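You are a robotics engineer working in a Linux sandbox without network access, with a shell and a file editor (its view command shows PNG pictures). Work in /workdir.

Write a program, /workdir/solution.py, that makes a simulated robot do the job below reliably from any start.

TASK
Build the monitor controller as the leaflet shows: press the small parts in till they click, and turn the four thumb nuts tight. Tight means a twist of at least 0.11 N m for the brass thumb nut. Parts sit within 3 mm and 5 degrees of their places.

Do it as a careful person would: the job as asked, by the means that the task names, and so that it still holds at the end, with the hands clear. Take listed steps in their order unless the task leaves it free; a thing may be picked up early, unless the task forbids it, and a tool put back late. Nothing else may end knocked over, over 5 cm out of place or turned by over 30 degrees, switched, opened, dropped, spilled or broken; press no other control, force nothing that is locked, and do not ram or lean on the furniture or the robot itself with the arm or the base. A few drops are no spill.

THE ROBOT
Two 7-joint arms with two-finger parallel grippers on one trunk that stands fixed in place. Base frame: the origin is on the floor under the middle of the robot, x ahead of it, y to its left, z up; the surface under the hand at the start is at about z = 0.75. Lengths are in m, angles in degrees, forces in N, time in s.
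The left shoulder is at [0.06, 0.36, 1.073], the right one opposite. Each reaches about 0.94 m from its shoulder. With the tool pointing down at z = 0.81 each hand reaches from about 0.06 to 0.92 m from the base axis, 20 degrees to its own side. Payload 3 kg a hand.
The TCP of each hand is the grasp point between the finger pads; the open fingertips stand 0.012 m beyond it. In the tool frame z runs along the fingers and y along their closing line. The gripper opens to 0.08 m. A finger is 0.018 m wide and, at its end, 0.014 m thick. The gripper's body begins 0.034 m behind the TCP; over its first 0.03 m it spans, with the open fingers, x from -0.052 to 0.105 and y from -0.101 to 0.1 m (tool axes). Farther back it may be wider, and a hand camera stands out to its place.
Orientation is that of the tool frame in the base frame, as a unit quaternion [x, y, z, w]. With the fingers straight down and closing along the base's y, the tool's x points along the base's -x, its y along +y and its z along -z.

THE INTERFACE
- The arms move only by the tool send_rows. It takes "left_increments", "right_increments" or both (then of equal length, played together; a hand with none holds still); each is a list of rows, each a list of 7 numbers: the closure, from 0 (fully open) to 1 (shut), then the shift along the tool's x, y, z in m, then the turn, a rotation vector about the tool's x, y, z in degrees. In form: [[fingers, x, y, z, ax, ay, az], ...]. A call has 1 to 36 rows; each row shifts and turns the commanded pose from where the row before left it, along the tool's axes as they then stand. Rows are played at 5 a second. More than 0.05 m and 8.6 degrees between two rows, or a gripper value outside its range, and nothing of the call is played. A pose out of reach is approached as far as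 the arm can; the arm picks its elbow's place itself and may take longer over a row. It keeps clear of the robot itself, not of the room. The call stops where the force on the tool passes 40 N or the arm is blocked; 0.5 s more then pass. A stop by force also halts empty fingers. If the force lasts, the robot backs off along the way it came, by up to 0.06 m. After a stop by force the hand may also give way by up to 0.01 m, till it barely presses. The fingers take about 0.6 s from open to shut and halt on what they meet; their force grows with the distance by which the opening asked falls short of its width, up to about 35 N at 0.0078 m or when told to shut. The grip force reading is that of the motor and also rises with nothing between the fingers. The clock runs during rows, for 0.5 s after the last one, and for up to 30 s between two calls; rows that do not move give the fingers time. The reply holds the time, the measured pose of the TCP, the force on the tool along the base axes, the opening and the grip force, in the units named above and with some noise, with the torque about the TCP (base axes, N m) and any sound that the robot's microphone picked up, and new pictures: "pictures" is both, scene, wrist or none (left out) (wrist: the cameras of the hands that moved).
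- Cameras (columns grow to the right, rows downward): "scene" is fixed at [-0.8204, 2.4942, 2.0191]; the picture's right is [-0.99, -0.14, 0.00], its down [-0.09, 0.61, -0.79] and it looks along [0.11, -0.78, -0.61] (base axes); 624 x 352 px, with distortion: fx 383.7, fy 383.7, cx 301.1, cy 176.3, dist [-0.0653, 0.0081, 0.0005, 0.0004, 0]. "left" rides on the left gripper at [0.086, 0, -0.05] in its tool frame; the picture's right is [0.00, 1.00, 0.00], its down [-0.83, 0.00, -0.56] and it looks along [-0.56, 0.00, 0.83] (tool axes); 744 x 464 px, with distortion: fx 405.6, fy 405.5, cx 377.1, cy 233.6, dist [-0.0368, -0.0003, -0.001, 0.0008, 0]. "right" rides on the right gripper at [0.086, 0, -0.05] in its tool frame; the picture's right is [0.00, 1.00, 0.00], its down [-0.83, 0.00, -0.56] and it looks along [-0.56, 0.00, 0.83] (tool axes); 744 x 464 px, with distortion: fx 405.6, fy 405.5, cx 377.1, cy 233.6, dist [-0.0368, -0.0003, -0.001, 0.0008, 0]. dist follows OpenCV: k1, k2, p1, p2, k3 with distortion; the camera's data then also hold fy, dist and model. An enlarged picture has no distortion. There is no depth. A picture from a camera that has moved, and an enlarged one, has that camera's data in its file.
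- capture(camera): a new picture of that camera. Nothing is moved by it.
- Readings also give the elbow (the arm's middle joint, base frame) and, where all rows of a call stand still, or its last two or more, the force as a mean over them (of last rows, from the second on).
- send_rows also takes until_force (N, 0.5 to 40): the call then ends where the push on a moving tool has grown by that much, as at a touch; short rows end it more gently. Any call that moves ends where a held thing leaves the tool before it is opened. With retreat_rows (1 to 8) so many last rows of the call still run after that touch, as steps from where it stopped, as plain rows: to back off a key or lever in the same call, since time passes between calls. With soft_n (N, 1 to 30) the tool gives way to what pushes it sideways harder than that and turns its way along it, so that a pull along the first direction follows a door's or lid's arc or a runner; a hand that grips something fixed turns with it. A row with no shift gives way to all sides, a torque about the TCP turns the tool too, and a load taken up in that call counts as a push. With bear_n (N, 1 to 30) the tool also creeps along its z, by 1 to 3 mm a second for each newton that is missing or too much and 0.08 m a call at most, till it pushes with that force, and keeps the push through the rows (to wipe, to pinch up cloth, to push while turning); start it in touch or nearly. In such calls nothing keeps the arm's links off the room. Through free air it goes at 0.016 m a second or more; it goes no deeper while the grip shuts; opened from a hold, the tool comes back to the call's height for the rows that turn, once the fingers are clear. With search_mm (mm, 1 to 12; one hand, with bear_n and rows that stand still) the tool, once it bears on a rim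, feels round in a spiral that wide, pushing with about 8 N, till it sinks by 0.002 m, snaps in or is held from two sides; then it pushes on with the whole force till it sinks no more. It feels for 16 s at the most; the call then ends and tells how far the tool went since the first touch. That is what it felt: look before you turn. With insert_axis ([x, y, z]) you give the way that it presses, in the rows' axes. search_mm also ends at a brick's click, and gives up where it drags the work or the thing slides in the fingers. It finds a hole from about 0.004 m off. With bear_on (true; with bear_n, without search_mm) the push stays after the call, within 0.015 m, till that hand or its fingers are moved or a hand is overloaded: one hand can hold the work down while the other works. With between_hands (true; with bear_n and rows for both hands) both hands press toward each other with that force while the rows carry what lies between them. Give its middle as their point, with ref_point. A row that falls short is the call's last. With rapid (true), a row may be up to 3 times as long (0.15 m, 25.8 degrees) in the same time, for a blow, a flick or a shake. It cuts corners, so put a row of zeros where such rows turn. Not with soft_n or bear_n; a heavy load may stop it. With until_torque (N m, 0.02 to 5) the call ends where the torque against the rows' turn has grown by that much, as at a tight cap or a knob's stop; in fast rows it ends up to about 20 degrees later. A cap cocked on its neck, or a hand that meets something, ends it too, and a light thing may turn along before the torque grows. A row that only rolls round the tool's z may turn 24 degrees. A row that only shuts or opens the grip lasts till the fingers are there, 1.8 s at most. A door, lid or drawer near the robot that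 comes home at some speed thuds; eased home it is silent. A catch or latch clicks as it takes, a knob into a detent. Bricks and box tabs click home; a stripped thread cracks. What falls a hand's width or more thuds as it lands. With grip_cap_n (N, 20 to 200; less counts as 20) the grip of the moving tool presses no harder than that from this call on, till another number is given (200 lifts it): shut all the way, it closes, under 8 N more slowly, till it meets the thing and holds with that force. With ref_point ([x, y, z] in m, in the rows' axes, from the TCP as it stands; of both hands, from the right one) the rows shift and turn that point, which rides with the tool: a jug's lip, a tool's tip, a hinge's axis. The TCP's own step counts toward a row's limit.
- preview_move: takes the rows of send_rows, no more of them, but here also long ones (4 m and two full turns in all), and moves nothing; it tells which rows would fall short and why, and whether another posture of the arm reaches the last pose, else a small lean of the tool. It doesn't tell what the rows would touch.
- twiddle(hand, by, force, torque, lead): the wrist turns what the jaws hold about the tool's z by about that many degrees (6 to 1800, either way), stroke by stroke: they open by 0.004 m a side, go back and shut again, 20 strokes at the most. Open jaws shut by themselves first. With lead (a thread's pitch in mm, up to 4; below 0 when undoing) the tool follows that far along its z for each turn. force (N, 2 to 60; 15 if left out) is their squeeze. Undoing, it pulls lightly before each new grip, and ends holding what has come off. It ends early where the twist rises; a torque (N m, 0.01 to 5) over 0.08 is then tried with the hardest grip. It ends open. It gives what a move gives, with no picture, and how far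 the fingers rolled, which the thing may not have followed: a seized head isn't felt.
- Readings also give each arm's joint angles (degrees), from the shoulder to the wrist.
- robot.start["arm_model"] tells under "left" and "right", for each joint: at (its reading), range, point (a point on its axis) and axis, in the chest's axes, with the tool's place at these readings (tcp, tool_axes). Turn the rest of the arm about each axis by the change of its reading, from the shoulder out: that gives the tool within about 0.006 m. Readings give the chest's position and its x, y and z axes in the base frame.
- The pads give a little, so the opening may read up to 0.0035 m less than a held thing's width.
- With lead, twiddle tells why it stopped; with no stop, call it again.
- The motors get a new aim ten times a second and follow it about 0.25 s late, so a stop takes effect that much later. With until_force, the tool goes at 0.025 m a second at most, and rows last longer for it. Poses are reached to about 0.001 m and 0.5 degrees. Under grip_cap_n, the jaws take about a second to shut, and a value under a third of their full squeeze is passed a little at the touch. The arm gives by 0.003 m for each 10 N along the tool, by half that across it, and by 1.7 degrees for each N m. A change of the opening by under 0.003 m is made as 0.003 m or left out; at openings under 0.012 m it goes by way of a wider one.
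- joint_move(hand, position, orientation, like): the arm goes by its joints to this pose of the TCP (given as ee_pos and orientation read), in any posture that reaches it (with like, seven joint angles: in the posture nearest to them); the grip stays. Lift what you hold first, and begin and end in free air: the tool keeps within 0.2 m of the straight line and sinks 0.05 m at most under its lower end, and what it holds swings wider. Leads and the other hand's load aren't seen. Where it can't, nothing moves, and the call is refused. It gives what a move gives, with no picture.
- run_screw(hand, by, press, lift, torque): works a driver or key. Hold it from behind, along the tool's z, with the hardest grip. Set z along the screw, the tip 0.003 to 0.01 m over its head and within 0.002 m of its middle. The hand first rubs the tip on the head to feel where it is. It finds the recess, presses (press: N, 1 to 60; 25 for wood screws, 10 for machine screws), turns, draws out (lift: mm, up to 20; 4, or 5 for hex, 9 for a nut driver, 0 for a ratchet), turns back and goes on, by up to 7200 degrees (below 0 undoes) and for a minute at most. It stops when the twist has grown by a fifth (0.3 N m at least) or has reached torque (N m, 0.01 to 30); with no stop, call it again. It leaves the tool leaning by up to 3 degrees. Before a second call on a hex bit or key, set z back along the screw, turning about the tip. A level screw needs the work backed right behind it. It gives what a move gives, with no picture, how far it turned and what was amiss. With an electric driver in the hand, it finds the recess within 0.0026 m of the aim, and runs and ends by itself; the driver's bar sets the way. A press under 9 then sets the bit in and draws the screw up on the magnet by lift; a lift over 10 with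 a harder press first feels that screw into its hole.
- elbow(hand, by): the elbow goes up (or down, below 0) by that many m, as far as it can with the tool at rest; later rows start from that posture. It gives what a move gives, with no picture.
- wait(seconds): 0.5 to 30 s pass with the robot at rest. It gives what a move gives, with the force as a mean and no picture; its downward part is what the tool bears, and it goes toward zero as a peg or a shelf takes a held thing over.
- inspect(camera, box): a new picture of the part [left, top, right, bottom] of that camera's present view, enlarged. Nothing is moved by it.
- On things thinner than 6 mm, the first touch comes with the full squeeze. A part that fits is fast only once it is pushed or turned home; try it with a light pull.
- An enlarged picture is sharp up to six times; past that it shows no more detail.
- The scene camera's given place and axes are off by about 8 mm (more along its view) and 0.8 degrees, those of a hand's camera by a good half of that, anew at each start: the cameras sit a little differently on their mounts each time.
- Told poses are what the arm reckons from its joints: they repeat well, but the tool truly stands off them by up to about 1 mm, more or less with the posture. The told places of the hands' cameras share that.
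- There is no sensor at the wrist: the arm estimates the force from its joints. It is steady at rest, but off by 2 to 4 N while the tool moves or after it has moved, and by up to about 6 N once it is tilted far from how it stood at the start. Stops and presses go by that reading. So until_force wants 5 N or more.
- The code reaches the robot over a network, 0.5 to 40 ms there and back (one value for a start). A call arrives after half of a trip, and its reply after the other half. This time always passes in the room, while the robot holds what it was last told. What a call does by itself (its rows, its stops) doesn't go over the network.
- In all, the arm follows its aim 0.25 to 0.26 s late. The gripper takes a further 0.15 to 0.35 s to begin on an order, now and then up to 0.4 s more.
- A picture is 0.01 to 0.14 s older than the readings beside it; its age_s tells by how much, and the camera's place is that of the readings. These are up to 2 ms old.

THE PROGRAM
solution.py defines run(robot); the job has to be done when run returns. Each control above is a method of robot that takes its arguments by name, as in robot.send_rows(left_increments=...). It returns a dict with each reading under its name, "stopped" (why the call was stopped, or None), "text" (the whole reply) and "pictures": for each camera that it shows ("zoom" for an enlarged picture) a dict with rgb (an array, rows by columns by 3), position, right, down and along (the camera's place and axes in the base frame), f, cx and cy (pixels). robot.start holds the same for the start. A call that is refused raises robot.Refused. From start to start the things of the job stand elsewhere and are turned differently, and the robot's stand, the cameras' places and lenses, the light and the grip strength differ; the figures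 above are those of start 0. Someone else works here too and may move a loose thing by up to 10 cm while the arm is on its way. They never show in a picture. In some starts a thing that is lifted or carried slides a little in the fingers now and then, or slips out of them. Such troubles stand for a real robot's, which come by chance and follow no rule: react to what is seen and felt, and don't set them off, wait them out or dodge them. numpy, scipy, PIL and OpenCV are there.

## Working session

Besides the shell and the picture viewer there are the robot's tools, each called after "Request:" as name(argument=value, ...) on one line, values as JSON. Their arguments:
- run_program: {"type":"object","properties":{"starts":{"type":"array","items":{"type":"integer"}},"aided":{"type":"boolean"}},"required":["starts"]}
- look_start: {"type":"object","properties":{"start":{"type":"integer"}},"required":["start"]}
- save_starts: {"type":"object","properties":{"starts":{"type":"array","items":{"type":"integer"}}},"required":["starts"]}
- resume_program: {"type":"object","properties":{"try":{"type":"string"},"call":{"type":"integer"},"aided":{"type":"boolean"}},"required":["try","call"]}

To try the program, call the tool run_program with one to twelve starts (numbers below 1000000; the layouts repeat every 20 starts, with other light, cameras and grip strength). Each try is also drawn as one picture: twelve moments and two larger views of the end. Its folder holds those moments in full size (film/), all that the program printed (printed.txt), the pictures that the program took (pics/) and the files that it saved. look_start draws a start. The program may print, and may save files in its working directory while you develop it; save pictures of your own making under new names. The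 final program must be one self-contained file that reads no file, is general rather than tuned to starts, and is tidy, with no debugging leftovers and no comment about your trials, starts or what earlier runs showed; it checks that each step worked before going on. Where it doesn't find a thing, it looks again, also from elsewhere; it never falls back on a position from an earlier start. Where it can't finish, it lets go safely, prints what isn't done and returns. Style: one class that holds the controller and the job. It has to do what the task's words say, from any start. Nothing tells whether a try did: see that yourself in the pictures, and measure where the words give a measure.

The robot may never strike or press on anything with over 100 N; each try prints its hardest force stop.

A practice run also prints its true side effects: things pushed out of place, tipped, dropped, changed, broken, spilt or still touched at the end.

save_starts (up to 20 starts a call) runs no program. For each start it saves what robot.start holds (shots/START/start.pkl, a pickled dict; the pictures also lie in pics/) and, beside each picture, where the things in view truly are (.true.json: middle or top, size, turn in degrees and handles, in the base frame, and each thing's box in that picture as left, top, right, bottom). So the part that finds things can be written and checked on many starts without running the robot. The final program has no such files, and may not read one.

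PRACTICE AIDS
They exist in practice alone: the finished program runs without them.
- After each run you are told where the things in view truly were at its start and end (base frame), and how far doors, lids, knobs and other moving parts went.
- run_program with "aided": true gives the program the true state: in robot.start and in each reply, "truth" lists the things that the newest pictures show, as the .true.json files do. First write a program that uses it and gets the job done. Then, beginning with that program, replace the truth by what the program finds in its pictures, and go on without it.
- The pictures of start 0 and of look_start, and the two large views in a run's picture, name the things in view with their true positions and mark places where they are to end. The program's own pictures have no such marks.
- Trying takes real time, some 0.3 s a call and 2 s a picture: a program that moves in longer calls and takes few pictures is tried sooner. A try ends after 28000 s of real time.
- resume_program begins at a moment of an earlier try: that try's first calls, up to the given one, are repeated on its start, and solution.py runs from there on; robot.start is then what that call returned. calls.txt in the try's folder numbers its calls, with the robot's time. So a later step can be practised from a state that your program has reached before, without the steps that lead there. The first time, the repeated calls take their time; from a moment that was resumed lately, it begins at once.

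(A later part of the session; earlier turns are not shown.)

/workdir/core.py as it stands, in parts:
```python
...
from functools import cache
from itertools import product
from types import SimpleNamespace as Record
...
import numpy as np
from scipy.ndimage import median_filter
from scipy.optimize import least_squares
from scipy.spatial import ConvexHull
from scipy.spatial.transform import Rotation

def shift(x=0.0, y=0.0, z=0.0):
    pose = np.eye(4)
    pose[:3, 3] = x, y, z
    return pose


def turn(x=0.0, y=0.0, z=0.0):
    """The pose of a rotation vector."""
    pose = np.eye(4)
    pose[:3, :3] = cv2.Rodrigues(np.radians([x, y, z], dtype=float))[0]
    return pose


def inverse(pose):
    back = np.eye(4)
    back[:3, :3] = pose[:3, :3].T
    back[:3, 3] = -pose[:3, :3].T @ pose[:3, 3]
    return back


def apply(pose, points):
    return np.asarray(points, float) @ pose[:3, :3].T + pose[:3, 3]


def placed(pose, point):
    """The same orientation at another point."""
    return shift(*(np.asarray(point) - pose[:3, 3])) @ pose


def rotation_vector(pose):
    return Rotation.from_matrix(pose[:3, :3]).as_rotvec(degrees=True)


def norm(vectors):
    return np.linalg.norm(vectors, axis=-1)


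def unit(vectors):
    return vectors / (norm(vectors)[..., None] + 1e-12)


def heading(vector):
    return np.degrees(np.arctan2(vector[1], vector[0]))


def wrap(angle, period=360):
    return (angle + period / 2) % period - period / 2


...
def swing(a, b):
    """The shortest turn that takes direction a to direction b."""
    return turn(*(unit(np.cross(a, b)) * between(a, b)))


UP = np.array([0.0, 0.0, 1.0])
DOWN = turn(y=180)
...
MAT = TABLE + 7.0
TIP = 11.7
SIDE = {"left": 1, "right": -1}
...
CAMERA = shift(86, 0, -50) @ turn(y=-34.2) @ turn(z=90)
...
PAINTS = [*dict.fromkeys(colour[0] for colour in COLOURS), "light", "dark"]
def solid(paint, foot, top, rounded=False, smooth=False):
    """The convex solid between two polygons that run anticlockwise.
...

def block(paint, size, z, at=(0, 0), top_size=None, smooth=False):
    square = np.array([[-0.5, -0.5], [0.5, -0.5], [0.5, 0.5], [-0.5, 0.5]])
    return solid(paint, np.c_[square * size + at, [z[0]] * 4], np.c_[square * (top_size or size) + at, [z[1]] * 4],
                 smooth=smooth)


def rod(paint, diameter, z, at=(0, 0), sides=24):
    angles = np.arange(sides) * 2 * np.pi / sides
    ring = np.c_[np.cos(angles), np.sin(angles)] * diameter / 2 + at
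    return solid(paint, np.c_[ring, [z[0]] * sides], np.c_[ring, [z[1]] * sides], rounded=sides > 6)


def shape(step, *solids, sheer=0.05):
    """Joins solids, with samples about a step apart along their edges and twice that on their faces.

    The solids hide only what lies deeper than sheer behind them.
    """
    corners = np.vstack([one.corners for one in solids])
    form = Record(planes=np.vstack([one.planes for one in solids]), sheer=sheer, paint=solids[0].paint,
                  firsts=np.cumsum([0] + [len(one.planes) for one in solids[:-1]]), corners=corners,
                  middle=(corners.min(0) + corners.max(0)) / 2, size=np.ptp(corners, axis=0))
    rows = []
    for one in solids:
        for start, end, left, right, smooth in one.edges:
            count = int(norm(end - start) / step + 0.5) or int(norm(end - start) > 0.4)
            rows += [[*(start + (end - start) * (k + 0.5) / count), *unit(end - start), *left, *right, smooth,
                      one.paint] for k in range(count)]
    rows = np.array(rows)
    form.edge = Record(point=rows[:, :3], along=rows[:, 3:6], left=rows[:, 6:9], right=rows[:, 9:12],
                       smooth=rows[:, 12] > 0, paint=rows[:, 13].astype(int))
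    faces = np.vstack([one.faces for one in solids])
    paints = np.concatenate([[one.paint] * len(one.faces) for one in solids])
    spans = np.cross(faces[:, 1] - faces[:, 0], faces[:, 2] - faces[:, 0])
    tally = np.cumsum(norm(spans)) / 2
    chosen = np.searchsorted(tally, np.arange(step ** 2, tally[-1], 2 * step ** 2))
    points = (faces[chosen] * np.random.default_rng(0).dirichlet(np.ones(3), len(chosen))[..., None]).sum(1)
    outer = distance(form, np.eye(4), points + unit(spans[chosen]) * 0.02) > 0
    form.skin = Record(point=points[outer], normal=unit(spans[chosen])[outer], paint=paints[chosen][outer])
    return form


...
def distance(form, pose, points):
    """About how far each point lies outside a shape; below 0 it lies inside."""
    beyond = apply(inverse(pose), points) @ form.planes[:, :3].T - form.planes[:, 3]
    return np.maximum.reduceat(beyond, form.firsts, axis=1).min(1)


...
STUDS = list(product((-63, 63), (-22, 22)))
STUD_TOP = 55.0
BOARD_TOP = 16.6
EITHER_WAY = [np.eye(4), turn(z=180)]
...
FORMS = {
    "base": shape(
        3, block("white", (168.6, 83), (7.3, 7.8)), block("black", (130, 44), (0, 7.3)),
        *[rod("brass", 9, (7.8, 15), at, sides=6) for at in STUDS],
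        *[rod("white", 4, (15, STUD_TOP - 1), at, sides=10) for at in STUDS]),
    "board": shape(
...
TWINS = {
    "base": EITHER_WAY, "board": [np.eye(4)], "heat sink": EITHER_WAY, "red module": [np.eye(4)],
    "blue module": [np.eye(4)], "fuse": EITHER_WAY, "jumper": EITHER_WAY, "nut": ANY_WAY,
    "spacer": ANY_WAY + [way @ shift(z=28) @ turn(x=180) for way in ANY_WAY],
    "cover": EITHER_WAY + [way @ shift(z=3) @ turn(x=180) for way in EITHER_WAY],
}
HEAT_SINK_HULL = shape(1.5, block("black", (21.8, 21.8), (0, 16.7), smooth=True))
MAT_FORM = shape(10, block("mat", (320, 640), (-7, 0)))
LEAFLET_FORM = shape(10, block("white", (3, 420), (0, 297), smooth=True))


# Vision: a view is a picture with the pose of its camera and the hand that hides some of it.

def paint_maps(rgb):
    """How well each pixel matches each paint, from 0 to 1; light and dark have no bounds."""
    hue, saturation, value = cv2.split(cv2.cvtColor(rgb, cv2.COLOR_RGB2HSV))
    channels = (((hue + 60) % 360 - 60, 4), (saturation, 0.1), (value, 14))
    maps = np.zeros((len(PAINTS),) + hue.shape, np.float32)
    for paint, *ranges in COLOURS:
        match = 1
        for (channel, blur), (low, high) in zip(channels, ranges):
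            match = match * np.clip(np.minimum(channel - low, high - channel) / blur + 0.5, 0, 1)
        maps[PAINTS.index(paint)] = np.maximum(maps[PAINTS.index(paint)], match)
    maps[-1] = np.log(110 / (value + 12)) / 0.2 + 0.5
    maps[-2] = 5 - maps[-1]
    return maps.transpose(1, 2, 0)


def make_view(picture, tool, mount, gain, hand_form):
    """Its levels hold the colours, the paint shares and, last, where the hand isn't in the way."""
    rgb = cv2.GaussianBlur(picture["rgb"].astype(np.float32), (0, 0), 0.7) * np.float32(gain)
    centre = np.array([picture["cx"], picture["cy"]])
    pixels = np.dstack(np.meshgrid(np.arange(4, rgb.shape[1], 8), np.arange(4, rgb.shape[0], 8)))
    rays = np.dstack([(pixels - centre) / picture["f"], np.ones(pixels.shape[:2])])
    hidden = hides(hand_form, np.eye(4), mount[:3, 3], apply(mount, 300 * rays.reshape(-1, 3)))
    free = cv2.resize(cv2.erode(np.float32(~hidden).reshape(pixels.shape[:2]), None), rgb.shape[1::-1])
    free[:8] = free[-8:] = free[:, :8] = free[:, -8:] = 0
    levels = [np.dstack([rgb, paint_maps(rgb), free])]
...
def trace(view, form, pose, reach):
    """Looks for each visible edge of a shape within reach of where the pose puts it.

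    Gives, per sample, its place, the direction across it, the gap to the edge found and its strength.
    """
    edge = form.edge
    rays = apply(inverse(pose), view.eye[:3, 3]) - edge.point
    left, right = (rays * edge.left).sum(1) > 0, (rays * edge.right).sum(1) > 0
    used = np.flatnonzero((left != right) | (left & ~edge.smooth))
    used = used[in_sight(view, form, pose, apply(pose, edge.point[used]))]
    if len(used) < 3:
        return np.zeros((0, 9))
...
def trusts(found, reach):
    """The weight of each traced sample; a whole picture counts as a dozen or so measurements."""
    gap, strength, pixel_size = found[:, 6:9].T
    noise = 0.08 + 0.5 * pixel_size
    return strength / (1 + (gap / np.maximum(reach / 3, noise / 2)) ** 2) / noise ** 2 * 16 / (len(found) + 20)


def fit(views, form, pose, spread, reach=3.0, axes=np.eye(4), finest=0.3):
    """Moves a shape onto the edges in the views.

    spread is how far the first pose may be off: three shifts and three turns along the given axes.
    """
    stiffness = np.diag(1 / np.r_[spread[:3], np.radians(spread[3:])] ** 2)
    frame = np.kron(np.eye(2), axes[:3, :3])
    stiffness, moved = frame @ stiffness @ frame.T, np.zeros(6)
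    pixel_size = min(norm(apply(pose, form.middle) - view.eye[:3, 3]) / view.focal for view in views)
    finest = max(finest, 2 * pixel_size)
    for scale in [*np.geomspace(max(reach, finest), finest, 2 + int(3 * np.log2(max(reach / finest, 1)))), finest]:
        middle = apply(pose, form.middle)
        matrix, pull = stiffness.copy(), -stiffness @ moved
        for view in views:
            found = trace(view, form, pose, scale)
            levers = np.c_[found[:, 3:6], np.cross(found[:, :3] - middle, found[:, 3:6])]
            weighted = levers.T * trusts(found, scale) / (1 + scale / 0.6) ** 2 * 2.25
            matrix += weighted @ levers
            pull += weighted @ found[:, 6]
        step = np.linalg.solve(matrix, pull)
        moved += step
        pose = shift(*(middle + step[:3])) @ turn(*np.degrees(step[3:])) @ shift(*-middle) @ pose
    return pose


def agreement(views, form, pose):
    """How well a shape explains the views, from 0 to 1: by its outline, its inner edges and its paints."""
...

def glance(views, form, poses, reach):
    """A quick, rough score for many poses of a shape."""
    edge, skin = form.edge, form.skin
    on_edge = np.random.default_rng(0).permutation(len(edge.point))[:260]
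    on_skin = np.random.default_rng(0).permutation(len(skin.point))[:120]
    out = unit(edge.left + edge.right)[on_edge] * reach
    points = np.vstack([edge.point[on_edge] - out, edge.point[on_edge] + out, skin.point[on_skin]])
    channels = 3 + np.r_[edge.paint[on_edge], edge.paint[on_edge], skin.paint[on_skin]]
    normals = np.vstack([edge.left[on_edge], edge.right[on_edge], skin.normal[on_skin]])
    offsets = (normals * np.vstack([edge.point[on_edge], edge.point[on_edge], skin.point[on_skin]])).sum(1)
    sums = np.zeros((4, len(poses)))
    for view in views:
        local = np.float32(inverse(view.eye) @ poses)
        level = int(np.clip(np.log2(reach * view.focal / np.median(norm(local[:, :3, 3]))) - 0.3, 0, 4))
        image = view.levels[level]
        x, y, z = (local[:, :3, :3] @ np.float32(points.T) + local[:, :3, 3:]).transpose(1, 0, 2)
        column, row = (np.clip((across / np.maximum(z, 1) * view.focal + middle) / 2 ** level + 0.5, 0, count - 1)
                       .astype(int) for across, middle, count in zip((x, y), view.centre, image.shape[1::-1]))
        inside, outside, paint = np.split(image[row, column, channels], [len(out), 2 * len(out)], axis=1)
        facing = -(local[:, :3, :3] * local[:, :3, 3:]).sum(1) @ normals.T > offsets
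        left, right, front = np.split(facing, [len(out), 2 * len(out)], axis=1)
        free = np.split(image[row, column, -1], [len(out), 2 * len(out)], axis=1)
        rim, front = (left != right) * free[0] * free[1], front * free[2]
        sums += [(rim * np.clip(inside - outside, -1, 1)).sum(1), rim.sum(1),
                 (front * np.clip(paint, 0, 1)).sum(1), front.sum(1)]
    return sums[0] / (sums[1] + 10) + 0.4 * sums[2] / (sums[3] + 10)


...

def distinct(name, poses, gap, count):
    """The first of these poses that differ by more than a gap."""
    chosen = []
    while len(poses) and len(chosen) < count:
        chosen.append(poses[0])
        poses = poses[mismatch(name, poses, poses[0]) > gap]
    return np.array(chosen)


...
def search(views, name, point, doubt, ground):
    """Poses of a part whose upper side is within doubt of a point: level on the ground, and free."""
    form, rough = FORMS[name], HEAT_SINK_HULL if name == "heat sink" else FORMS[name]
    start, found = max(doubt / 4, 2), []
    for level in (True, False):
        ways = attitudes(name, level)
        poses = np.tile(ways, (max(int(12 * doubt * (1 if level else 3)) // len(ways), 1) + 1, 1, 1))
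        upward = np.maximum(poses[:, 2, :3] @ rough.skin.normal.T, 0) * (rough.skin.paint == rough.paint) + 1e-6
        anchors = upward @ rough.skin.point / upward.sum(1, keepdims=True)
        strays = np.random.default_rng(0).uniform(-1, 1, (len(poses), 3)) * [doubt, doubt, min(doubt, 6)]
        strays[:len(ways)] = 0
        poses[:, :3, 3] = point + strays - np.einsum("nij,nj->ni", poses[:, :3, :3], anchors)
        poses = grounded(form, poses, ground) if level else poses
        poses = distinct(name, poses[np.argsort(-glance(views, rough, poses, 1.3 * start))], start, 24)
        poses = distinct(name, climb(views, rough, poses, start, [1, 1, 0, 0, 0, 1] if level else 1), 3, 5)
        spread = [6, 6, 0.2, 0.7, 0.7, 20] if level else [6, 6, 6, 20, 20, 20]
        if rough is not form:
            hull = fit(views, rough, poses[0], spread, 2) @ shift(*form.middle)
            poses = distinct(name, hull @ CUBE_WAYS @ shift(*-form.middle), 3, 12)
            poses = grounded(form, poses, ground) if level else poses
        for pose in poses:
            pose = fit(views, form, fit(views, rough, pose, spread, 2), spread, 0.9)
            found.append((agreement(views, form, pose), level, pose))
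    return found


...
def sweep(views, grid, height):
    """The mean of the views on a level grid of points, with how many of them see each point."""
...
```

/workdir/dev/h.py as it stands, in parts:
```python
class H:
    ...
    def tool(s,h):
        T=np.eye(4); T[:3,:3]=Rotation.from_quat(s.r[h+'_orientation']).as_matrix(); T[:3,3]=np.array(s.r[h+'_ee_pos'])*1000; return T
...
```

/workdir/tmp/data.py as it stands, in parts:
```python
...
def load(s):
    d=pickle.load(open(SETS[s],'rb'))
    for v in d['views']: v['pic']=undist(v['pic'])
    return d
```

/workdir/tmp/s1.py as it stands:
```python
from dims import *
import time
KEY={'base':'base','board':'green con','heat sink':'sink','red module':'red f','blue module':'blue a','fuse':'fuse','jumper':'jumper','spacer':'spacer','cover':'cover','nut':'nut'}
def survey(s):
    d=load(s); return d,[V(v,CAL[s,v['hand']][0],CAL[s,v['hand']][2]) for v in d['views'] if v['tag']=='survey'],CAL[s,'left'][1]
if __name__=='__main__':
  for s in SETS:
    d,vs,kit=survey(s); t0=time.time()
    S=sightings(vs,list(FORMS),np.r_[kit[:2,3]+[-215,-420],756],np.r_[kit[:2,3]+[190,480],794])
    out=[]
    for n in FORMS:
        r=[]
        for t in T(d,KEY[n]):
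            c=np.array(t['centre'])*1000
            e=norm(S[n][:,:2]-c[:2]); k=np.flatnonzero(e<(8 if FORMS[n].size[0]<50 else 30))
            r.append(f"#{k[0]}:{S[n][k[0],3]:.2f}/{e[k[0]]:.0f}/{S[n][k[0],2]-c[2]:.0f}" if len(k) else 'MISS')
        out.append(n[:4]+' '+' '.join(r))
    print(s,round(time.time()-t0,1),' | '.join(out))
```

```bash
cd /workdir && grep -rh "heard\|sound" runs/*/printed.txt | sort | uniq -c | cut -c1-260 | head; python3 - <<'E'
import pickle,sys
sys.path.insert(0,'/workdir')
from core import *
for s in range(0,20,2):
    r=pickle.load(open(f'shots/{s}/start.pkl','rb'))
    out=[]
    for h in SIDE:
        T=np.eye(4); T[:3,:3]=Rotation.from_quat(r[h+'_orientation']).as_matrix(); T[:3,3]=np.array(r[h+'_ee_pos'])*1000
        p=r['pictures'][h]; E=np.eye(4); E[:3]=np.transpose([p['right'],p['down'],p['along'],1000*p['position']])
        M=inverse(T)@E; out+=[T[:3,3].round().tolist(),(M[:3,3]-CAMERA[:3,3]).round(1).tolist(),round(norm(rotation_vector(inverse(CAMERA)@M)),2),p['f']]
    print(s,*out,r['chest position'])
E
cd tmp && python3 s4.py Z.pkl | cut -c1-220
```

```text
      1 ['heard: snap']
      1 press [595.0, 10.6, 804.9] F [-9.8, -8.2, 27.6] T [-0.05, 0.34, 0.06] w 0.0 g 19.6  [('heard', 'snap')]
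0 [612.0, 262.0, 1009.0] [0.5, 0.7, 0.1] 0.08 405.6 [664.0, -202.0, 1066.0] [0.3, 0.6, -0.8] 0.06 405.6 [-0.0001, -0.0002, 1.0728]
2 [549.0, 287.0, 1053.0] [0.4, 0.4, -0.3] 0.08 405.6 [639.0, -223.0, 1050.0] [0.6, 0.5, -0.6] 0.12 405.6 [-0.0001, 0.0, 1.0729]
4 [665.0, 212.0, 1103.0] [0.0, 0.7, -0.1] 0.1 405.6 [497.0, -210.0, 1027.0] [-0.1, 0.5, -0.7] 0.12 405.6 [-0.0001, 0.0001, 1.0728]
6 [460.0, 300.0, 1014.0] [-0.5, 0.0, -0.3] 0.14 405.6 [635.0, -114.0, 1019.0] [-0.4, -0.1, -0.7] 0.05 405.6 [0.0, -0.0001, 1.0729]
8 [608.0, 267.0, 1070.0] [-1.9, 0.9, 2.2] 0.05 405.6 [547.0, -242.0, 1016.0] [-0.3, 0.4, -0.8] 0.08 405.6 [0.0, -0.0001, 1.0731]
10 [458.0, 236.0, 1087.0] [0.3, -0.2, 0.1] 0.08 405.6 [497.0, -133.0, 1040.0] [-0.3, -0.1, -0.7] 0.15 405.6 [0.0, 0.0002, 1.073]
12 [515.0, 272.0, 1003.0] [0.8, -0.0, -0.2] 0.13 405.6 [508.0, -123.0, 1031.0] [0.9, -0.0, -0.5] 0.13 405.6 [-0.0001, -0.0, 1.0729]
14 [492.0, 252.0, 1025.0] [-0.6, 0.2, 0.0] 0.1 405.6 [622.0, -234.0, 995.0] [-0.5, -0.1, -0.8] 0.12 405.6 [0.0, 0.0001, 1.0729]
16 [582.0, 372.0, 1045.0] [0.4, 0.5, -0.2] 0.11 405.6 [548.0, -157.0, 1062.0] [0.2, 0.6, -0.7] 0.11 405.6 [-0.0002, -0.0, 1.0732]
18 [558.0, 378.0, 1090.0] [0.9, -0.5, -0.2] 0.1 405.6 [661.0, -198.0, 1066.0] [0.6, 0.2, -0.6] 0.05 405.6 [0.0, 0.0, 1.0732]
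== heat sink 10 t 1.45 median 0.64
 true 36:0.47(26/37/89)[e1,a7] 24:0.48(31/28/85)[e2,a14] 38:0.60(40/54/94)
```

```bash
cd /workdir && cat runs/021_start7/solution.py | sed -n '/^def run/,$p'; cat runs/021_start7/printed.txt | cut -c1-250; cat runs/020_start7/printed.txt | cut -c1-250 | tail -8; head -12 runs/022_start7/printed.txt | cut -c1-200; tail -5 runs/023_start7/calls.txt | cut -c1-200
```

```text
def run(robot):
    s=H(robot); A='right'; B='left'
    pcb=shift(592,-0.3,773.6)@turn(z=-91); p=apply(pcb,[20,3,7]); G=DN(p+[0,0,26.7],-91)
    for dx,dy in ((0,0),(-1,0),(1,0),(0,1)):
        s.go(B,G@shift(dx,dy,-9),step=4); s.go(B,G@shift(dx,dy,-3),step=4); a=inverse(G)@s.tool(B); P(dx,dy,a[:3,3])
        for i in range(5):
            s.push(B,2.5); b=inverse(G)@s.tool(B); P('   ',b[:3,3],s.r['left_contact_force'],s.r.get('heard'))
            if b[2,3]>2.5: break
        if dx==dy==0: s.zoom(B,p+[0,0,8],16,'b')
        s.push(B,-2.5*(i+1),step=3)
    r=s.zoom(B,p+[0,0,8],22,'a'); P(tr(r,'audio','green','base'))
0 0 [0.35, -0.16, -3.4]
    [0.44, -0.56, -1.4] [-0.7, 0.1, 2.0] None
    [-0.05, -0.15, -0.1] [-1.7, 0.1, 5.1] None
    [-0.35, 0.06, 0.1] [-3.1, 1.2, 8.7] None
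    [-0.55, 0.26, 0.2] [-3.1, 0.7, 14.0] None
    [-0.85, 0.16, 3.7] [-2.0, -1.1, 9.8] snap
-1 0 [-0.75, 0.06, -2.7]
    [-0.75, 0.06, -0.3] [0.0, 1.5, 0.7] None
    [-0.95, 0.17, 2.1] [0.6, 0.5, 1.2] None
    [-0.85, 0.26, 4.0] [0.2, 0.8, 1.1] None
1 0 [0.26, 0.35, -4.1]
    [0.75, 0.24, -0.7] [-2.3, -4.6, 0.5] None
    [0.56, 0.44, 0.6] [-2.5, -2.1, 1.4] None
    [0.56, 0.74, 3.2] [-2.2, -2.3, 1.1] None
0 1 [0.17, 0.95, -3.4]
    [0.37, 1.14, -0.9] [-1.7, 0.7, 3.8] None
    [0.07, 1.05, 1.4] [-1.5, 1.3, 3.6] None
    [-0.03, 1.15, 4.3] [-1.7, 1.6, 3.2] None
[('ler base', [592, 1, 784], -91.0, 0), ('er board', [593, 1, 785], -91.0, 5), ('o module', [595, -19, 794], 89.0, 0)]
-1 0 [-0.85, -0.04, -3.4] [-1.05, 0.07, -0.1] [-1.5, -0.6, 1.0] None
2 0 [1.44, -0.68, -3.5] [1.24, -0.47, -1.2] [-2.9, 0.1, 1.3] None
-2 0 [-1.85, -0.12, -3.2] [-1.95, 0.18, -0.7] [-1.4, 1.1, 2.5] None
0 1 [0.07, 1.15, -2.6] [0.27, 1.24, -0.1] [-2.6, 0.0, 2.4] None
0 -1 [0.23, -1.15, -3.0] [-0.06, -0.35, -0.1] [-1.0, 1.3, 2.2] None
0 2 [-0.31, 2.26, -3.5] [-0.3, 2.66, -0.9] [-0.9, 0.6, 0.0] None
0 -2 [-0.2, -2.65, -3.3] [-0.29, -2.35, -0.8] [-1.0, 1.7, -0.4] None
[('ler base', [591, -1, 784], -91.0, 0), ('er board', [590, 0, 779], -91.0, 0), ('o module', [593, -20, 795], 89.0, 1)]
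more [594.7, -21.2, 802.2] F [-3.7, 0.8, 12.7] T [-0.01, 0.01, 0.0] w 4.9 g 41.4  []
more [594.7, -21.3, 802.2] F [-5.6, 2.1, 17.5] T [0.09, 0.01, 0.0] w 4.9 g 41.7  []
more [594.8, -21.4, 802.1] F [-8.3, 4.2, 23.9] T [0.1, 0.05, -0.02] w 4.9 g 42.4  []
more [595.7, -22.1, 802.2] F [-8.0, 3.7, 25.7] T [0.04, -0.06, 0.02] w 4.9 g 41.8  []
[('ler base', [592, -1, 784], -91.0, 0), ('er board', [591, 0, 779], -91.0, 0), ('o module', [594, -20, 786], 89.0, 0)]
grip [657.7, 137.9, 789.2] F [-2.1, -1.2, 3.0] T [0.08, -0.15, 0.09] w 11.2 g 24.7  []
hover [613.0, -64.5, 848.3] F [-2.0, 0.7, 2.1] T [-0.18, -0.24, 0.02] w 11.2 g 25.1  []
[('e spacer', [613, -64, 830], 41.0, 1)]
down [613.8, -64.9, 805.5] F [-1.0, 0.4, -0.6] T [-0.04, -0.15, -0.05] w 11.2 g 24.1 stopped in row 17 (left hand): the force on the tool changed by as much as was asked; the commanded pose now lies o
  short left [746.0, 258.0, 788.7] 4.01 None
grip [745.8, 258.0, 790.4] F [-1.9, -0.2, 4.7] T [-0.04, -0.49, -0.04] w 10.7 g 22.2  []
hover [569.6, -63.7, 847.4] F [-1.3, 0.7, 3.5] T [-0.2, -0.01, 0.11] w 10.7 g 22.0  []
192 435.8 s inspect
193 485.0 s twiddle
194 485.0 s inspect
195 497.4 s twiddle
196 497.5 s inspect
```

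```bash
cd /workdir && python3 - <<'E'
import re
def sub(f,a,b,n=1):
    s=open(f).read(); assert a in s,(f,a); open(f,'w').write(s.replace(a,b) if n==0 else s.replace(a,b,n))
sub('src/00_head.py','''from scipy.ndimage import median_filter
from scipy.optimize import least_squares
from scipy.spatial import ConvexHull
''','')
sub('src/10_shapes.py','''def block(paint, size, z, at=(0, 0), top_size=None, smooth=False):
    square = np.array([[-0.5, -0.5], [0.5, -0.5], [0.5, 0.5], [-0.5, 0.5]])
    return solid(paint, np.c_[square * size + at, [z[0]] * 4], np.c_[square * (top_size or size) + at, [z[1]] * 4],
                 smooth=smooth)''','''def block(paint, size, z, at=(0, 0), top_size=None, top_at=None, smooth=False):
    square = np.array([[-0.5, -0.5], [0.5, -0.5], [0.5, 0.5], [-0.5, 0.5]])
    return solid(paint, np.c_[square * size + at, [z[0]] * 4],
                 np.c_[square * (top_size or size) + (top_at or at), [z[1]] * 4], smooth=smooth)''')
sub('src/10_shapes.py','''    faces = np.vstack([one.faces for one in solids])
''','''    form.frame = np.vstack([corners, form.edge.point])
    faces = np.vstack([one.faces for one in solids])
''')
s=open('src/10_shapes.py').read().rstrip('\n')
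s+='''


def gap(form, pose, other, other_pose):
    """About how much room there is between two shapes, up to 8."""
    least = 8
    for (a, a_pose), (b, b_pose) in permutations([(form, pose), (other, other_pose)]):
        points = apply(inverse(a_pose) @ b_pose, b.frame)
        points = points[(abs(points - a.middle) < a.size / 2 + 8).all(1)]
        least = distance(a, np.eye(4), points).min(initial=least) if len(points) else least
    return least


'''
open('src/10_shapes.py','w').write(s)
sub('src/00_head.py','from itertools import product','from itertools import permutations, product')
sub('src/15_parts.py','''LEAFLET_FORM = shape(10, block("white", (3, 420), (0, 297), smooth=True))
''','''LEAFLET_FORM = shape(10, block("white", (3, 420), (0, 297), smooth=True))
LEAFLET_ON_MAT = shift(190, 0, -7) @ turn(y=27)
MAT_FITTINGS = [  # bars, holders and pins, in the frame of the mat
    shape(3, *[block("pink", (40, 8), (0, 8), at) for at in product((17.5, -86), (180, 250))]),
    shape(3, block("pink", (16, 30), (0, 8), (-21, -145)), block("pink", (20, 22), (0, 8), (-21, -210)),
          block("pink", (17, 26), (0, 8), (-96, -210)), block("pink", (17, 31), (0, 8), (-96, -275))),
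    shape(2, *[rod("white", 3, (0, 8), (98.5, y), sides=6) for y in (144, 190, 236, 282)]),
    shape(2, *[rod("white", 3, (0, 5), (69, y), sides=6) for y in (-140, -188, -236, -284)]),
]
USUAL_UP = {"red module": (0, -1, 0), "blue module": (0, -1, 0), "fuse": (0, 1, 0), "jumper": (0, 1, 0)}


def step(name, at, depth, clicks=False):
    """A part's seat in the frame of the base, and how far above it the part meets its guide."""
    return Record(name=name, seat=shift(*at), depth=depth, clicks=clicks)


STEPS = [
    step("board", (0, 0, BOARD_TOP), 40),
    step("heat sink", (-12, 3, BOARD_TOP + 2), 3, clicks=True),
    step("blue module", (20, 3, BOARD_TOP + 1.4), 5.6, clicks=True),
    step("red module", (-46, 4, BOARD_TOP + 1.4), 5.6, clicks=True),
    step("fuse", (54, 4, BOARD_TOP + 0.7), 6.3, clicks=True),
    step("jumper", (42.5, 20.5, BOARD_TOP + 1.3), 5.7, clicks=True),
    *[step("spacer", (*stud, BOARD_TOP), 38.4) for stud in STUDS],
    step("cover", (0, 0, BOARD_TOP + 28), 10.4),
    *[step("nut", (*stud, BOARD_TOP + 31), 7.4) for stud in STUDS],
]
''')
sub('src/10_shapes.py','def shape(step, *solids','def shape(pitch, *solids')
sub('src/10_shapes.py','about a step apart','about a pitch apart')
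sub('src/10_shapes.py','/ step + 0.5','/ pitch + 0.5')
sub('src/10_shapes.py','np.arange(step ** 2, tally[-1], 2 * step ** 2)','np.arange(pitch ** 2, tally[-1], 2 * pitch ** 2)')
sub('src/15_parts.py','def step(','def stage(')
sub('src/15_parts.py',' step(',' stage(',0)
sub('src/15_parts.py','[step(','[stage(',0)
sub('src/15_parts.py','STEPS = [','STAGES = [')
sub('src/15_parts.py','STUD_TOP = 55.0\n','')
sub('src/15_parts.py','(15, STUD_TOP - 1)','(15, 54)')
sub('src/20_vision.py','''    step = np.linalg.solve(matrix, pull)''','''    step = np.linalg.solve(matrix, pull)''')
# search returns ratings
sub('src/25_search.py','''def glance(''','''def rating(views, name, pose):
    """The agreement as one number, a little higher for the side that is usually up."""
    ups = (pose @ np.array(TWINS[name]))[:, 2, :3] @ USUAL_UP.get(name, UP)
    return agreement(views, FORMS[name], pose) @ [0.55, 0.2, 0.25] + 0.03 * (ups.max() > 0.9)


def glance(''')
sub('src/25_search.py','''    """Poses of a part whose upper side is within doubt of a point: level on the ground, and free."""''','''    """The best rating and pose of a part whose upper side is within doubt of a point."""''')
sub('src/25_search.py','''            found.append((agreement(views, form, pose), level, pose))
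    return found
''','''            found.append((rating(views, name, pose) + 0.03 * level, pose))
    return best_of(found)


def best_of(found):
    return max(found, key=lambda one: one[0])


def polish(views, name, pose, spread, axes=np.eye(4), restarts=10):
    """Fits a part from a pose and from some around it; gives the best rating and pose."""
    form, rng = FORMS[name], np.random.default_rng(0)
    middle = placed(axes, apply(pose, form.middle))
    found = []
    for restart in range(restarts + 1):
        stray = rng.normal(size=6) * spread * (restart > 0)
        start = middle @ shift(*stray[:3]) @ turn(*stray[3:]) @ inverse(middle) @ pose
        fitted = fit(views, form, start, spread, 1 if restart else max(spread[:3]) + 0.5, axes)
        found.append((rating(views, name, fitted) - 0.04 * (restart > 0), fitted))
    return best_of(found)
''')
sub('src/25_search.py','def distinct(name, poses, gap, count):\n    """The first of these poses that differ by more than a gap."""','def distinct(name, poses, apart, count):\n    """The first of these poses that lie so far apart."""')
sub('src/25_search.py','poses[0]) > gap]','poses[0]) > apart]')
sub('src/20_vision.py','''    gap, strength, pixel_size = found[:, 6:9].T''','''    offset, strength, pixel_size = found[:, 6:9].T''')
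sub('src/20_vision.py','(gap / np.maximum','(offset / np.maximum')
sub('src/20_vision.py','the gap to the edge found','the offset of the edge found')
s=open('src/25_search.py').read().rstrip('\n')
s+='''


def find_mat(views):
    """The pose of the mat, or None if no blue patch has its size."""
    grid = np.dstack(np.meshgrid(np.arange(150, 1150, 5), np.arange(-750, 750, 5)))
    paints, seen = sweep(views, grid, MAT)
    blue = np.uint8((paints[..., PAINTS.index("mat")] > 0.5) & (seen > 0.5))
    count, labels, sizes, _ = cv2.connectedComponentsWithStats(cv2.morphologyEx(blue, cv2.MORPH_OPEN, None))
    if count < 2:
        return None
    middle, size, angle = cv2.minAreaRect(np.float32(grid[labels == 1 + sizes[1:, -1].argmax()]))
    if abs(np.sort(size) - MAT_FORM.size[:2]).max() > 35:
        return None
    pose = shift(*middle, MAT) @ turn(z=wrap(angle + 90 * (size[0] > size[1]), 180))
    return fit(views, MAT_FORM, pose, [20, 20, 0.1, 0.02, 0.02, 3], reach=25)


def calibrate(views, mount, mat):
    """Where a camera truly sits on its hand, from the edges of the open fingers and of the mat."""
    stiffness = np.diag(1 / np.r_[5, 5, 5, np.radians([0.6, 0.6, 0.6]), 30, 30, 1, np.radians([0.05, 0.05, 3])] ** 2)
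    moved = np.zeros(12)
    for reach in (12, 10, 8, 6, 4, 3, 2, 1.5, 1, 0.7, 0.5, 0.5):
        matrix, pull = stiffness.copy(), -stiffness @ moved
        for view in views:
            for form, pose, span in ((FINGER_EDGES, view.tool, reach), (MAT_FORM, mat, 2 * reach + 1)):
                hand = view.hand if form is MAT_FORM else (form, pose)
                found = trace(Record(**{**vars(view), "eye": view.tool @ mount, "hand": hand}), form, pose, span)
                points, across = apply(inverse(view.tool), found[:, :3]), found[:, 3:6] @ view.tool[:3, :3]
                of_mat = np.c_[found[:, 3:6], np.cross(found[:, :3] - mat[:3, 3], found[:, 3:6])] * (form is MAT_FORM)
                levers = np.c_[-across, -np.cross(points - mount[:3, 3], across), of_mat]
                weighted = levers.T * trusts(found, span) / (1 + reach / 0.6) ** 2
                matrix += weighted @ levers
                pull += weighted @ found[:, 6]
        step = np.linalg.solve(matrix, pull)
        moved += step
        mount = placed(turn(*np.degrees(step[3:6])) @ mount, mount[:3, 3] + step[:3])
        mat = placed(turn(*np.degrees(step[9:])) @ mat, mat[:3, 3] + step[6:9])
    return mount, mat


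'''
open('src/25_search.py','w').write(s)
E
cat > src/30_hand.py <<'E'
# The hand: its shape, its reach and the ways in which it can hold each part.

def finger_solids(opening):
    return [piece for sign in (1, -1) for piece in (
        block("black", (18, 14), (-6, TIP), (0, sign * (opening / 2 + 7))),
        block("white", (22, 10), (-34, -6), (0, sign * (opening / 2 + 26)), (21, 8.5), (0, sign * (opening / 2 + 11.3))))]


@cache
def finger_form(opening):
    return shape(8, *finger_solids(opening))


@cache
def hand_form(opening):
    return shape(5, *finger_solids(opening), block("white", (44, 204), (-100, -34)),
                 block("black", (26, 36), (-88, -52), (-39, 0)), block("black", (84, 28), (-88, -55), (64, 0)),
                 rod("white", 116, (-240, -90), sides=8))


def finger_edges(sign):
    """The two edges of a fully open finger that its camera sees best."""
    x, y = np.array([1, 0, 0]), np.array([0, sign, 0])
    pad = block("black", (2, 2), (0, 2), (0, sign * 45))
    pad.edges = [(8.75 * x + 49.45 * y - 5 * UP, 8.75 * x + 49.15 * y + 7 * UP, x, unit(y - x), False),
                 (7.4 * x + 42.55 * y + 11 * UP, 7.4 * x + 47.55 * y + 11 * UP, x, UP, False)]
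    return pad


FINGER_EDGES = shape(0.5, finger_edges(1), finger_edges(-1), sheer=5)
PAD_POINTS = np.array([(sign * x, 0, z) for sign in (1, -1) for x in range(3, 9) for z in (*range(-5, 2), *range(6, 12))])


def shoulder(sign):
    return np.array([60, 360 * sign, 1073])


def roll(sign, tools):
    """About how far the last joint is from the middle of its range, and that middle as a heading."""
    out = tools[..., :3, 3] - shoulder(sign)
    middle = np.degrees(np.arctan2(out[..., 1], out[..., 0])) - 45 * sign
    yaw = np.degrees(np.arctan2(-tools[..., 1, 0] - tools[..., 0, 1], tools[..., 1, 1] - tools[..., 0, 0]))
    return wrap(yaw - middle), middle


def stretch(sign, tools):
    """How far the wrist is from the shoulder."""
    out, along = tools[..., :3, 3] - shoulder(sign), tools[..., :3, 2]
    return norm(out - 207 * along - 88 * unit(out - along * (out * along).sum(-1, keepdims=True)))


def strain(sign, tools):
    """How awkward poses are for an arm; infinite where it may not reach them."""
    along, reach, rolled = tools[..., :3, 2], stretch(sign, tools), abs(roll(sign, tools)[0])
    lean = np.degrees(np.arccos(np.clip(-along[..., 2], -1, 1)))
    apart = norm(tools[..., :2, 3] - 150 * along[..., :2] - parking(-sign)[:2, 3])
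    cost = (lean / 40) ** 2 + (rolled / 150) ** 2 + (rolled / 140) ** 8 + np.maximum(reach - 620, 0) ** 2 / 4000
    return np.where((reach < 702) & (reach > 230) & (rolled < 158 - 0.6 * lean) & (lean < 95) & (apart > 250),
                    cost + np.maximum(330 - apart, 0) / 60, np.inf)


def parking(sign):
    return shift(400, 340 * sign, 1050) @ DOWN


def path(sign, start, end, stride):
    """Poses along a straight line, turning the way that keeps the last joint within its range."""
    ends = [np.r_[pose[:3, 3], rotation_vector(swing(-UP, pose[:3, 2]))[:2], sum(roll(sign, pose))]
            for pose in (start, end)]
    change = ends[1] - ends[0]
    count = int(max(norm(change[:3]) / stride, norm(change[3:]) / 7)) + 1
    return [shift(*at[:3]) @ turn(*at[3:5]) @ turn(z=at[5]) @ DOWN for at in np.linspace(*ends, count + 1)[1:]]


def hold(tips, yaws=(0,), offsets=(0,), leans=(0,), low=None, squeeze=200):
    """From above: heights of the fingertips, closing directions, offsets and leans. For handing the
    part over: the height up to which the fingers may cover it."""
    return Record(tips=tips, yaws=yaws, offsets=offsets, leans=leans, low=low, squeeze=squeeze)


HOLDS = {
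    "base": hold([30], offsets=(-63, 63), squeeze=20),
    "board": hold([-4.5, -3.5, -2.6], (0, 180), (0, -8, 8, -18, 18, -30, 30), squeeze=20),
    "heat sink": hold([7.5, 11.5], (0, 90), leans=(0, -12, 12), low=6),
    "red module": hold([14.5], (0, 180), low=13),
    "blue module": hold([14.5], (0, 180), low=13),
    "fuse": hold([11.8], offsets=(0, -5.5, 5.5), low=10.3),
    "jumper": hold([17.5], low=14.5),
    "spacer": hold([16, 20], leans=(0, -15, 15, -30, 30), low=14, squeeze=25),
    "cover": hold([-2.5, -0.2], offsets=(0, -8, 8), squeeze=20),
    "nut": hold([5.6], low=4.2, squeeze=20),
}


def make_grasp(name, pose, askew=0):
    """A tool pose in the frame of a part, centred on what lies between the fingers.

    The hand comes askew by an angle, and the part lines up with it as the fingers shut.
    """
    form = HEAT_SINK_HULL if name == "heat sink" else FORMS[name]
    points = apply(inverse(pose), np.vstack([form.frame, form.skin.point]))
    held = points[(abs(points[:, 0]) < 9) & (points[:, 2] < TIP), 1]
    low, high = (held.min(), held.max()) if len(held) else (0, 0)
    touch = min((distance(form, inverse(pose), PAD_POINTS + [0, y, 0]) < 0).sum() for y in (low + 1, high - 1))
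    pose = pose @ shift(y=(low + high) / 2)
    return Record(pose=pose, approach=pose @ shift(z=TIP - 4) @ turn(x=askew) @ shift(z=4 - TIP), width=high - low,
                  opening=round(max(high - low + 6 + abs(askew) / 6, 13)), touch=touch,
                  cost=40 / (touch + 4) + abs(askew) / 12)


@cache
def top_grasps(name):
    way = HOLDS[name]
    return [make_grasp(name, shift(z=tips) @ turn(z=yaw) @ DOWN @ turn(y=lean) @ shift(offset, 0, -TIP))
            for tips, yaw, offset, lean in product(way.tips, way.yaws, way.offsets, way.leans)]


@cache
def low_grasps(name):
    """Grasps from the side or from below that leave the top of a part free."""
    low = HOLDS[name].low
    if low is None:
        return []
    yaws = [0] if TWINS[name][1:] and len(TWINS[name]) > 2 else range(0, 360, 90)
    poses = [shift(z=low - 9) @ turn(z=yaw) @ DOWN @ turn(y=-90) @ shift(z=depth - TIP)
             for yaw, depth in product(yaws, (3.5, 2, 0.5))]
    grasps = [make_grasp(name, pose) for pose in poses + [turn(z=yaw) @ shift(z=low - TIP) for yaw in (0, 90)]]
    return [grasp for grasp in grasps if grasp.touch > 3]


@cache
def any_grasps(name):
    """All grasps that are good enough to move a part to a better place."""
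    if HOLDS[name].low is None:
        return top_grasps(name)
    ways = (DOWN, turn(z=90) @ DOWN, turn(x=90) @ DOWN)
    ways = distinct_ways = ways[::2] if len(TWINS[name]) > 2 else ways
    poses = [shift(*FORMS[name].middle) @ way @ turn(y=lean) @ turn(z=flip) @ shift(offset, 0, depth - TIP)
             for way, lean, flip, offset, depth in product(ways, range(0, 360, 15), (0, 180), (0, -5.5, 5.5),
                                                           (3.5, 2, 0.5, -1.5, -4))]
    poses = [pose for pose in poses if make_grasp(name, pose).touch > 7]
    return [make_grasp(name, pose, askew) for pose in poses for askew in (0, -12, 12)]


E
python3 mk.py && python3 - <<'E'
import sys,time; sys.path.insert(0,'/workdir')
from core import *
np.set_printoptions(precision=1,suppress=True)
for n in FORMS:
    t=time.time(); a=len(any_grasps(n)); t=time.time()-t
    print(n,'top',[(round(g.width,1),int(g.touch)) for g in top_grasps(n)][:8],'low',[(round(g.width,1),int(g.touch)) for g in low_grasps(n)][:7],a,round(t,1))
print(low_grasps('fuse')[0].pose, len(hand_form(20).frame))
E
```

```text
base top [(np.float64(47.8), 0), (np.float64(47.8), 0)] low [] 2 0.0
board top [(np.float64(58.0), 12), (np.float64(58.0), 12), (np.float64(58.0), 12), (np.float64(58.0), 12), (np.float64(58.0), 12), (np.float64(58.0), 12), (np.float64(58.0), 12), (np.float64(58.0), 12)] low [] 42 0.0
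heat sink top [(np.float64(21.8), 72), (np.float64(21.8), 74), (np.float64(21.8), 74), (np.float64(21.8), 72), (np.float64(21.8), 74), (np.float64(21.8), 74), (np.float64(21.8), 60), (np.float64(21.8), 59)] low [(np.float64(21.8), 51), (np.float64(21.8), 46), (np.float64(21.8), 35), (np.float64(21.8), 51), (np.float64(21.8), 46), (np.float64(21.8), 35), (np.float64(21.8), 51)] 6480 0.9
red module top [(np.float64(5.7), 60), (np.float64(5.7), 60)] low [(np.float64(5.7), 42), (np.float64(5.7), 36), (np.float64(5.7), 36), (np.float64(15.8), 30), (np.float64(15.8), 24), (np.float64(15.8), 18), (np.float64(5.7), 42)] 4848 0.9
blue module top [(np.float64(5.7), 72), (np.float64(5.7), 72)] low [(np.float64(5.7), 60), (np.float64(5.7), 48), (np.float64(5.7), 42), (np.float64(20.8), 30), (np.float64(20.8), 24), (np.float64(20.8), 18), (np.float64(5.7), 60)] 5118 0.9
fuse top [(np.float64(5.7), 72), (np.float64(5.7), 43), (np.float64(5.7), 43)] low [(np.float64(4.3), 36), (np.float64(4.3), 25), (np.float64(4.3), 22), (np.float64(18.9), 16), (np.float64(18.9), 16), (np.float64(18.9), 8), (np.float64(4.3), 36)] 3402 0.8
jumper top [(np.float64(6.8), 24)] low [(np.float64(8.4), 36), (np.float64(8.4), 36), (np.float64(8.4), 32), (np.float64(10.5), 36), (np.float64(10.5), 35), (np.float64(10.5), 24), (np.float64(8.4), 36)] 4848 0.9
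spacer top [(np.float64(12.1), 14), (np.float64(12.1), 14), (np.float64(12.1), 14), (np.float64(12.1), 23), (np.float64(12.1), 23), (np.float64(12.1), 12), (np.float64(12.1), 11), (np.float64(12.1), 11)] low [(np.float64(12.1), 48), (np.float64(12.1), 40), (np.float64(12.1), 32), (np.float64(12.1), 20), (np.float64(12.1), 20)] 4104 0.8
cover top [(np.float64(58.0), 36), (np.float64(58.0), 36), (np.float64(58.0), 36), (np.float64(58.0), 36), (np.float64(58.0), 36), (np.float64(58.0), 36)] low [] 6 0.0
nut top [(np.float64(18.5), 24)] low [(np.float64(9.0), 18), (np.float64(9.0), 19), (np.float64(9.0), 12)] 3072 0.7
[[ 0.   0.   1.  -8.2]
 [ 0.   1.   0.   0. ]
 [-1.   0.   0.   1.3]
 [ 0.   0.   0.   1. ]] 1088
```

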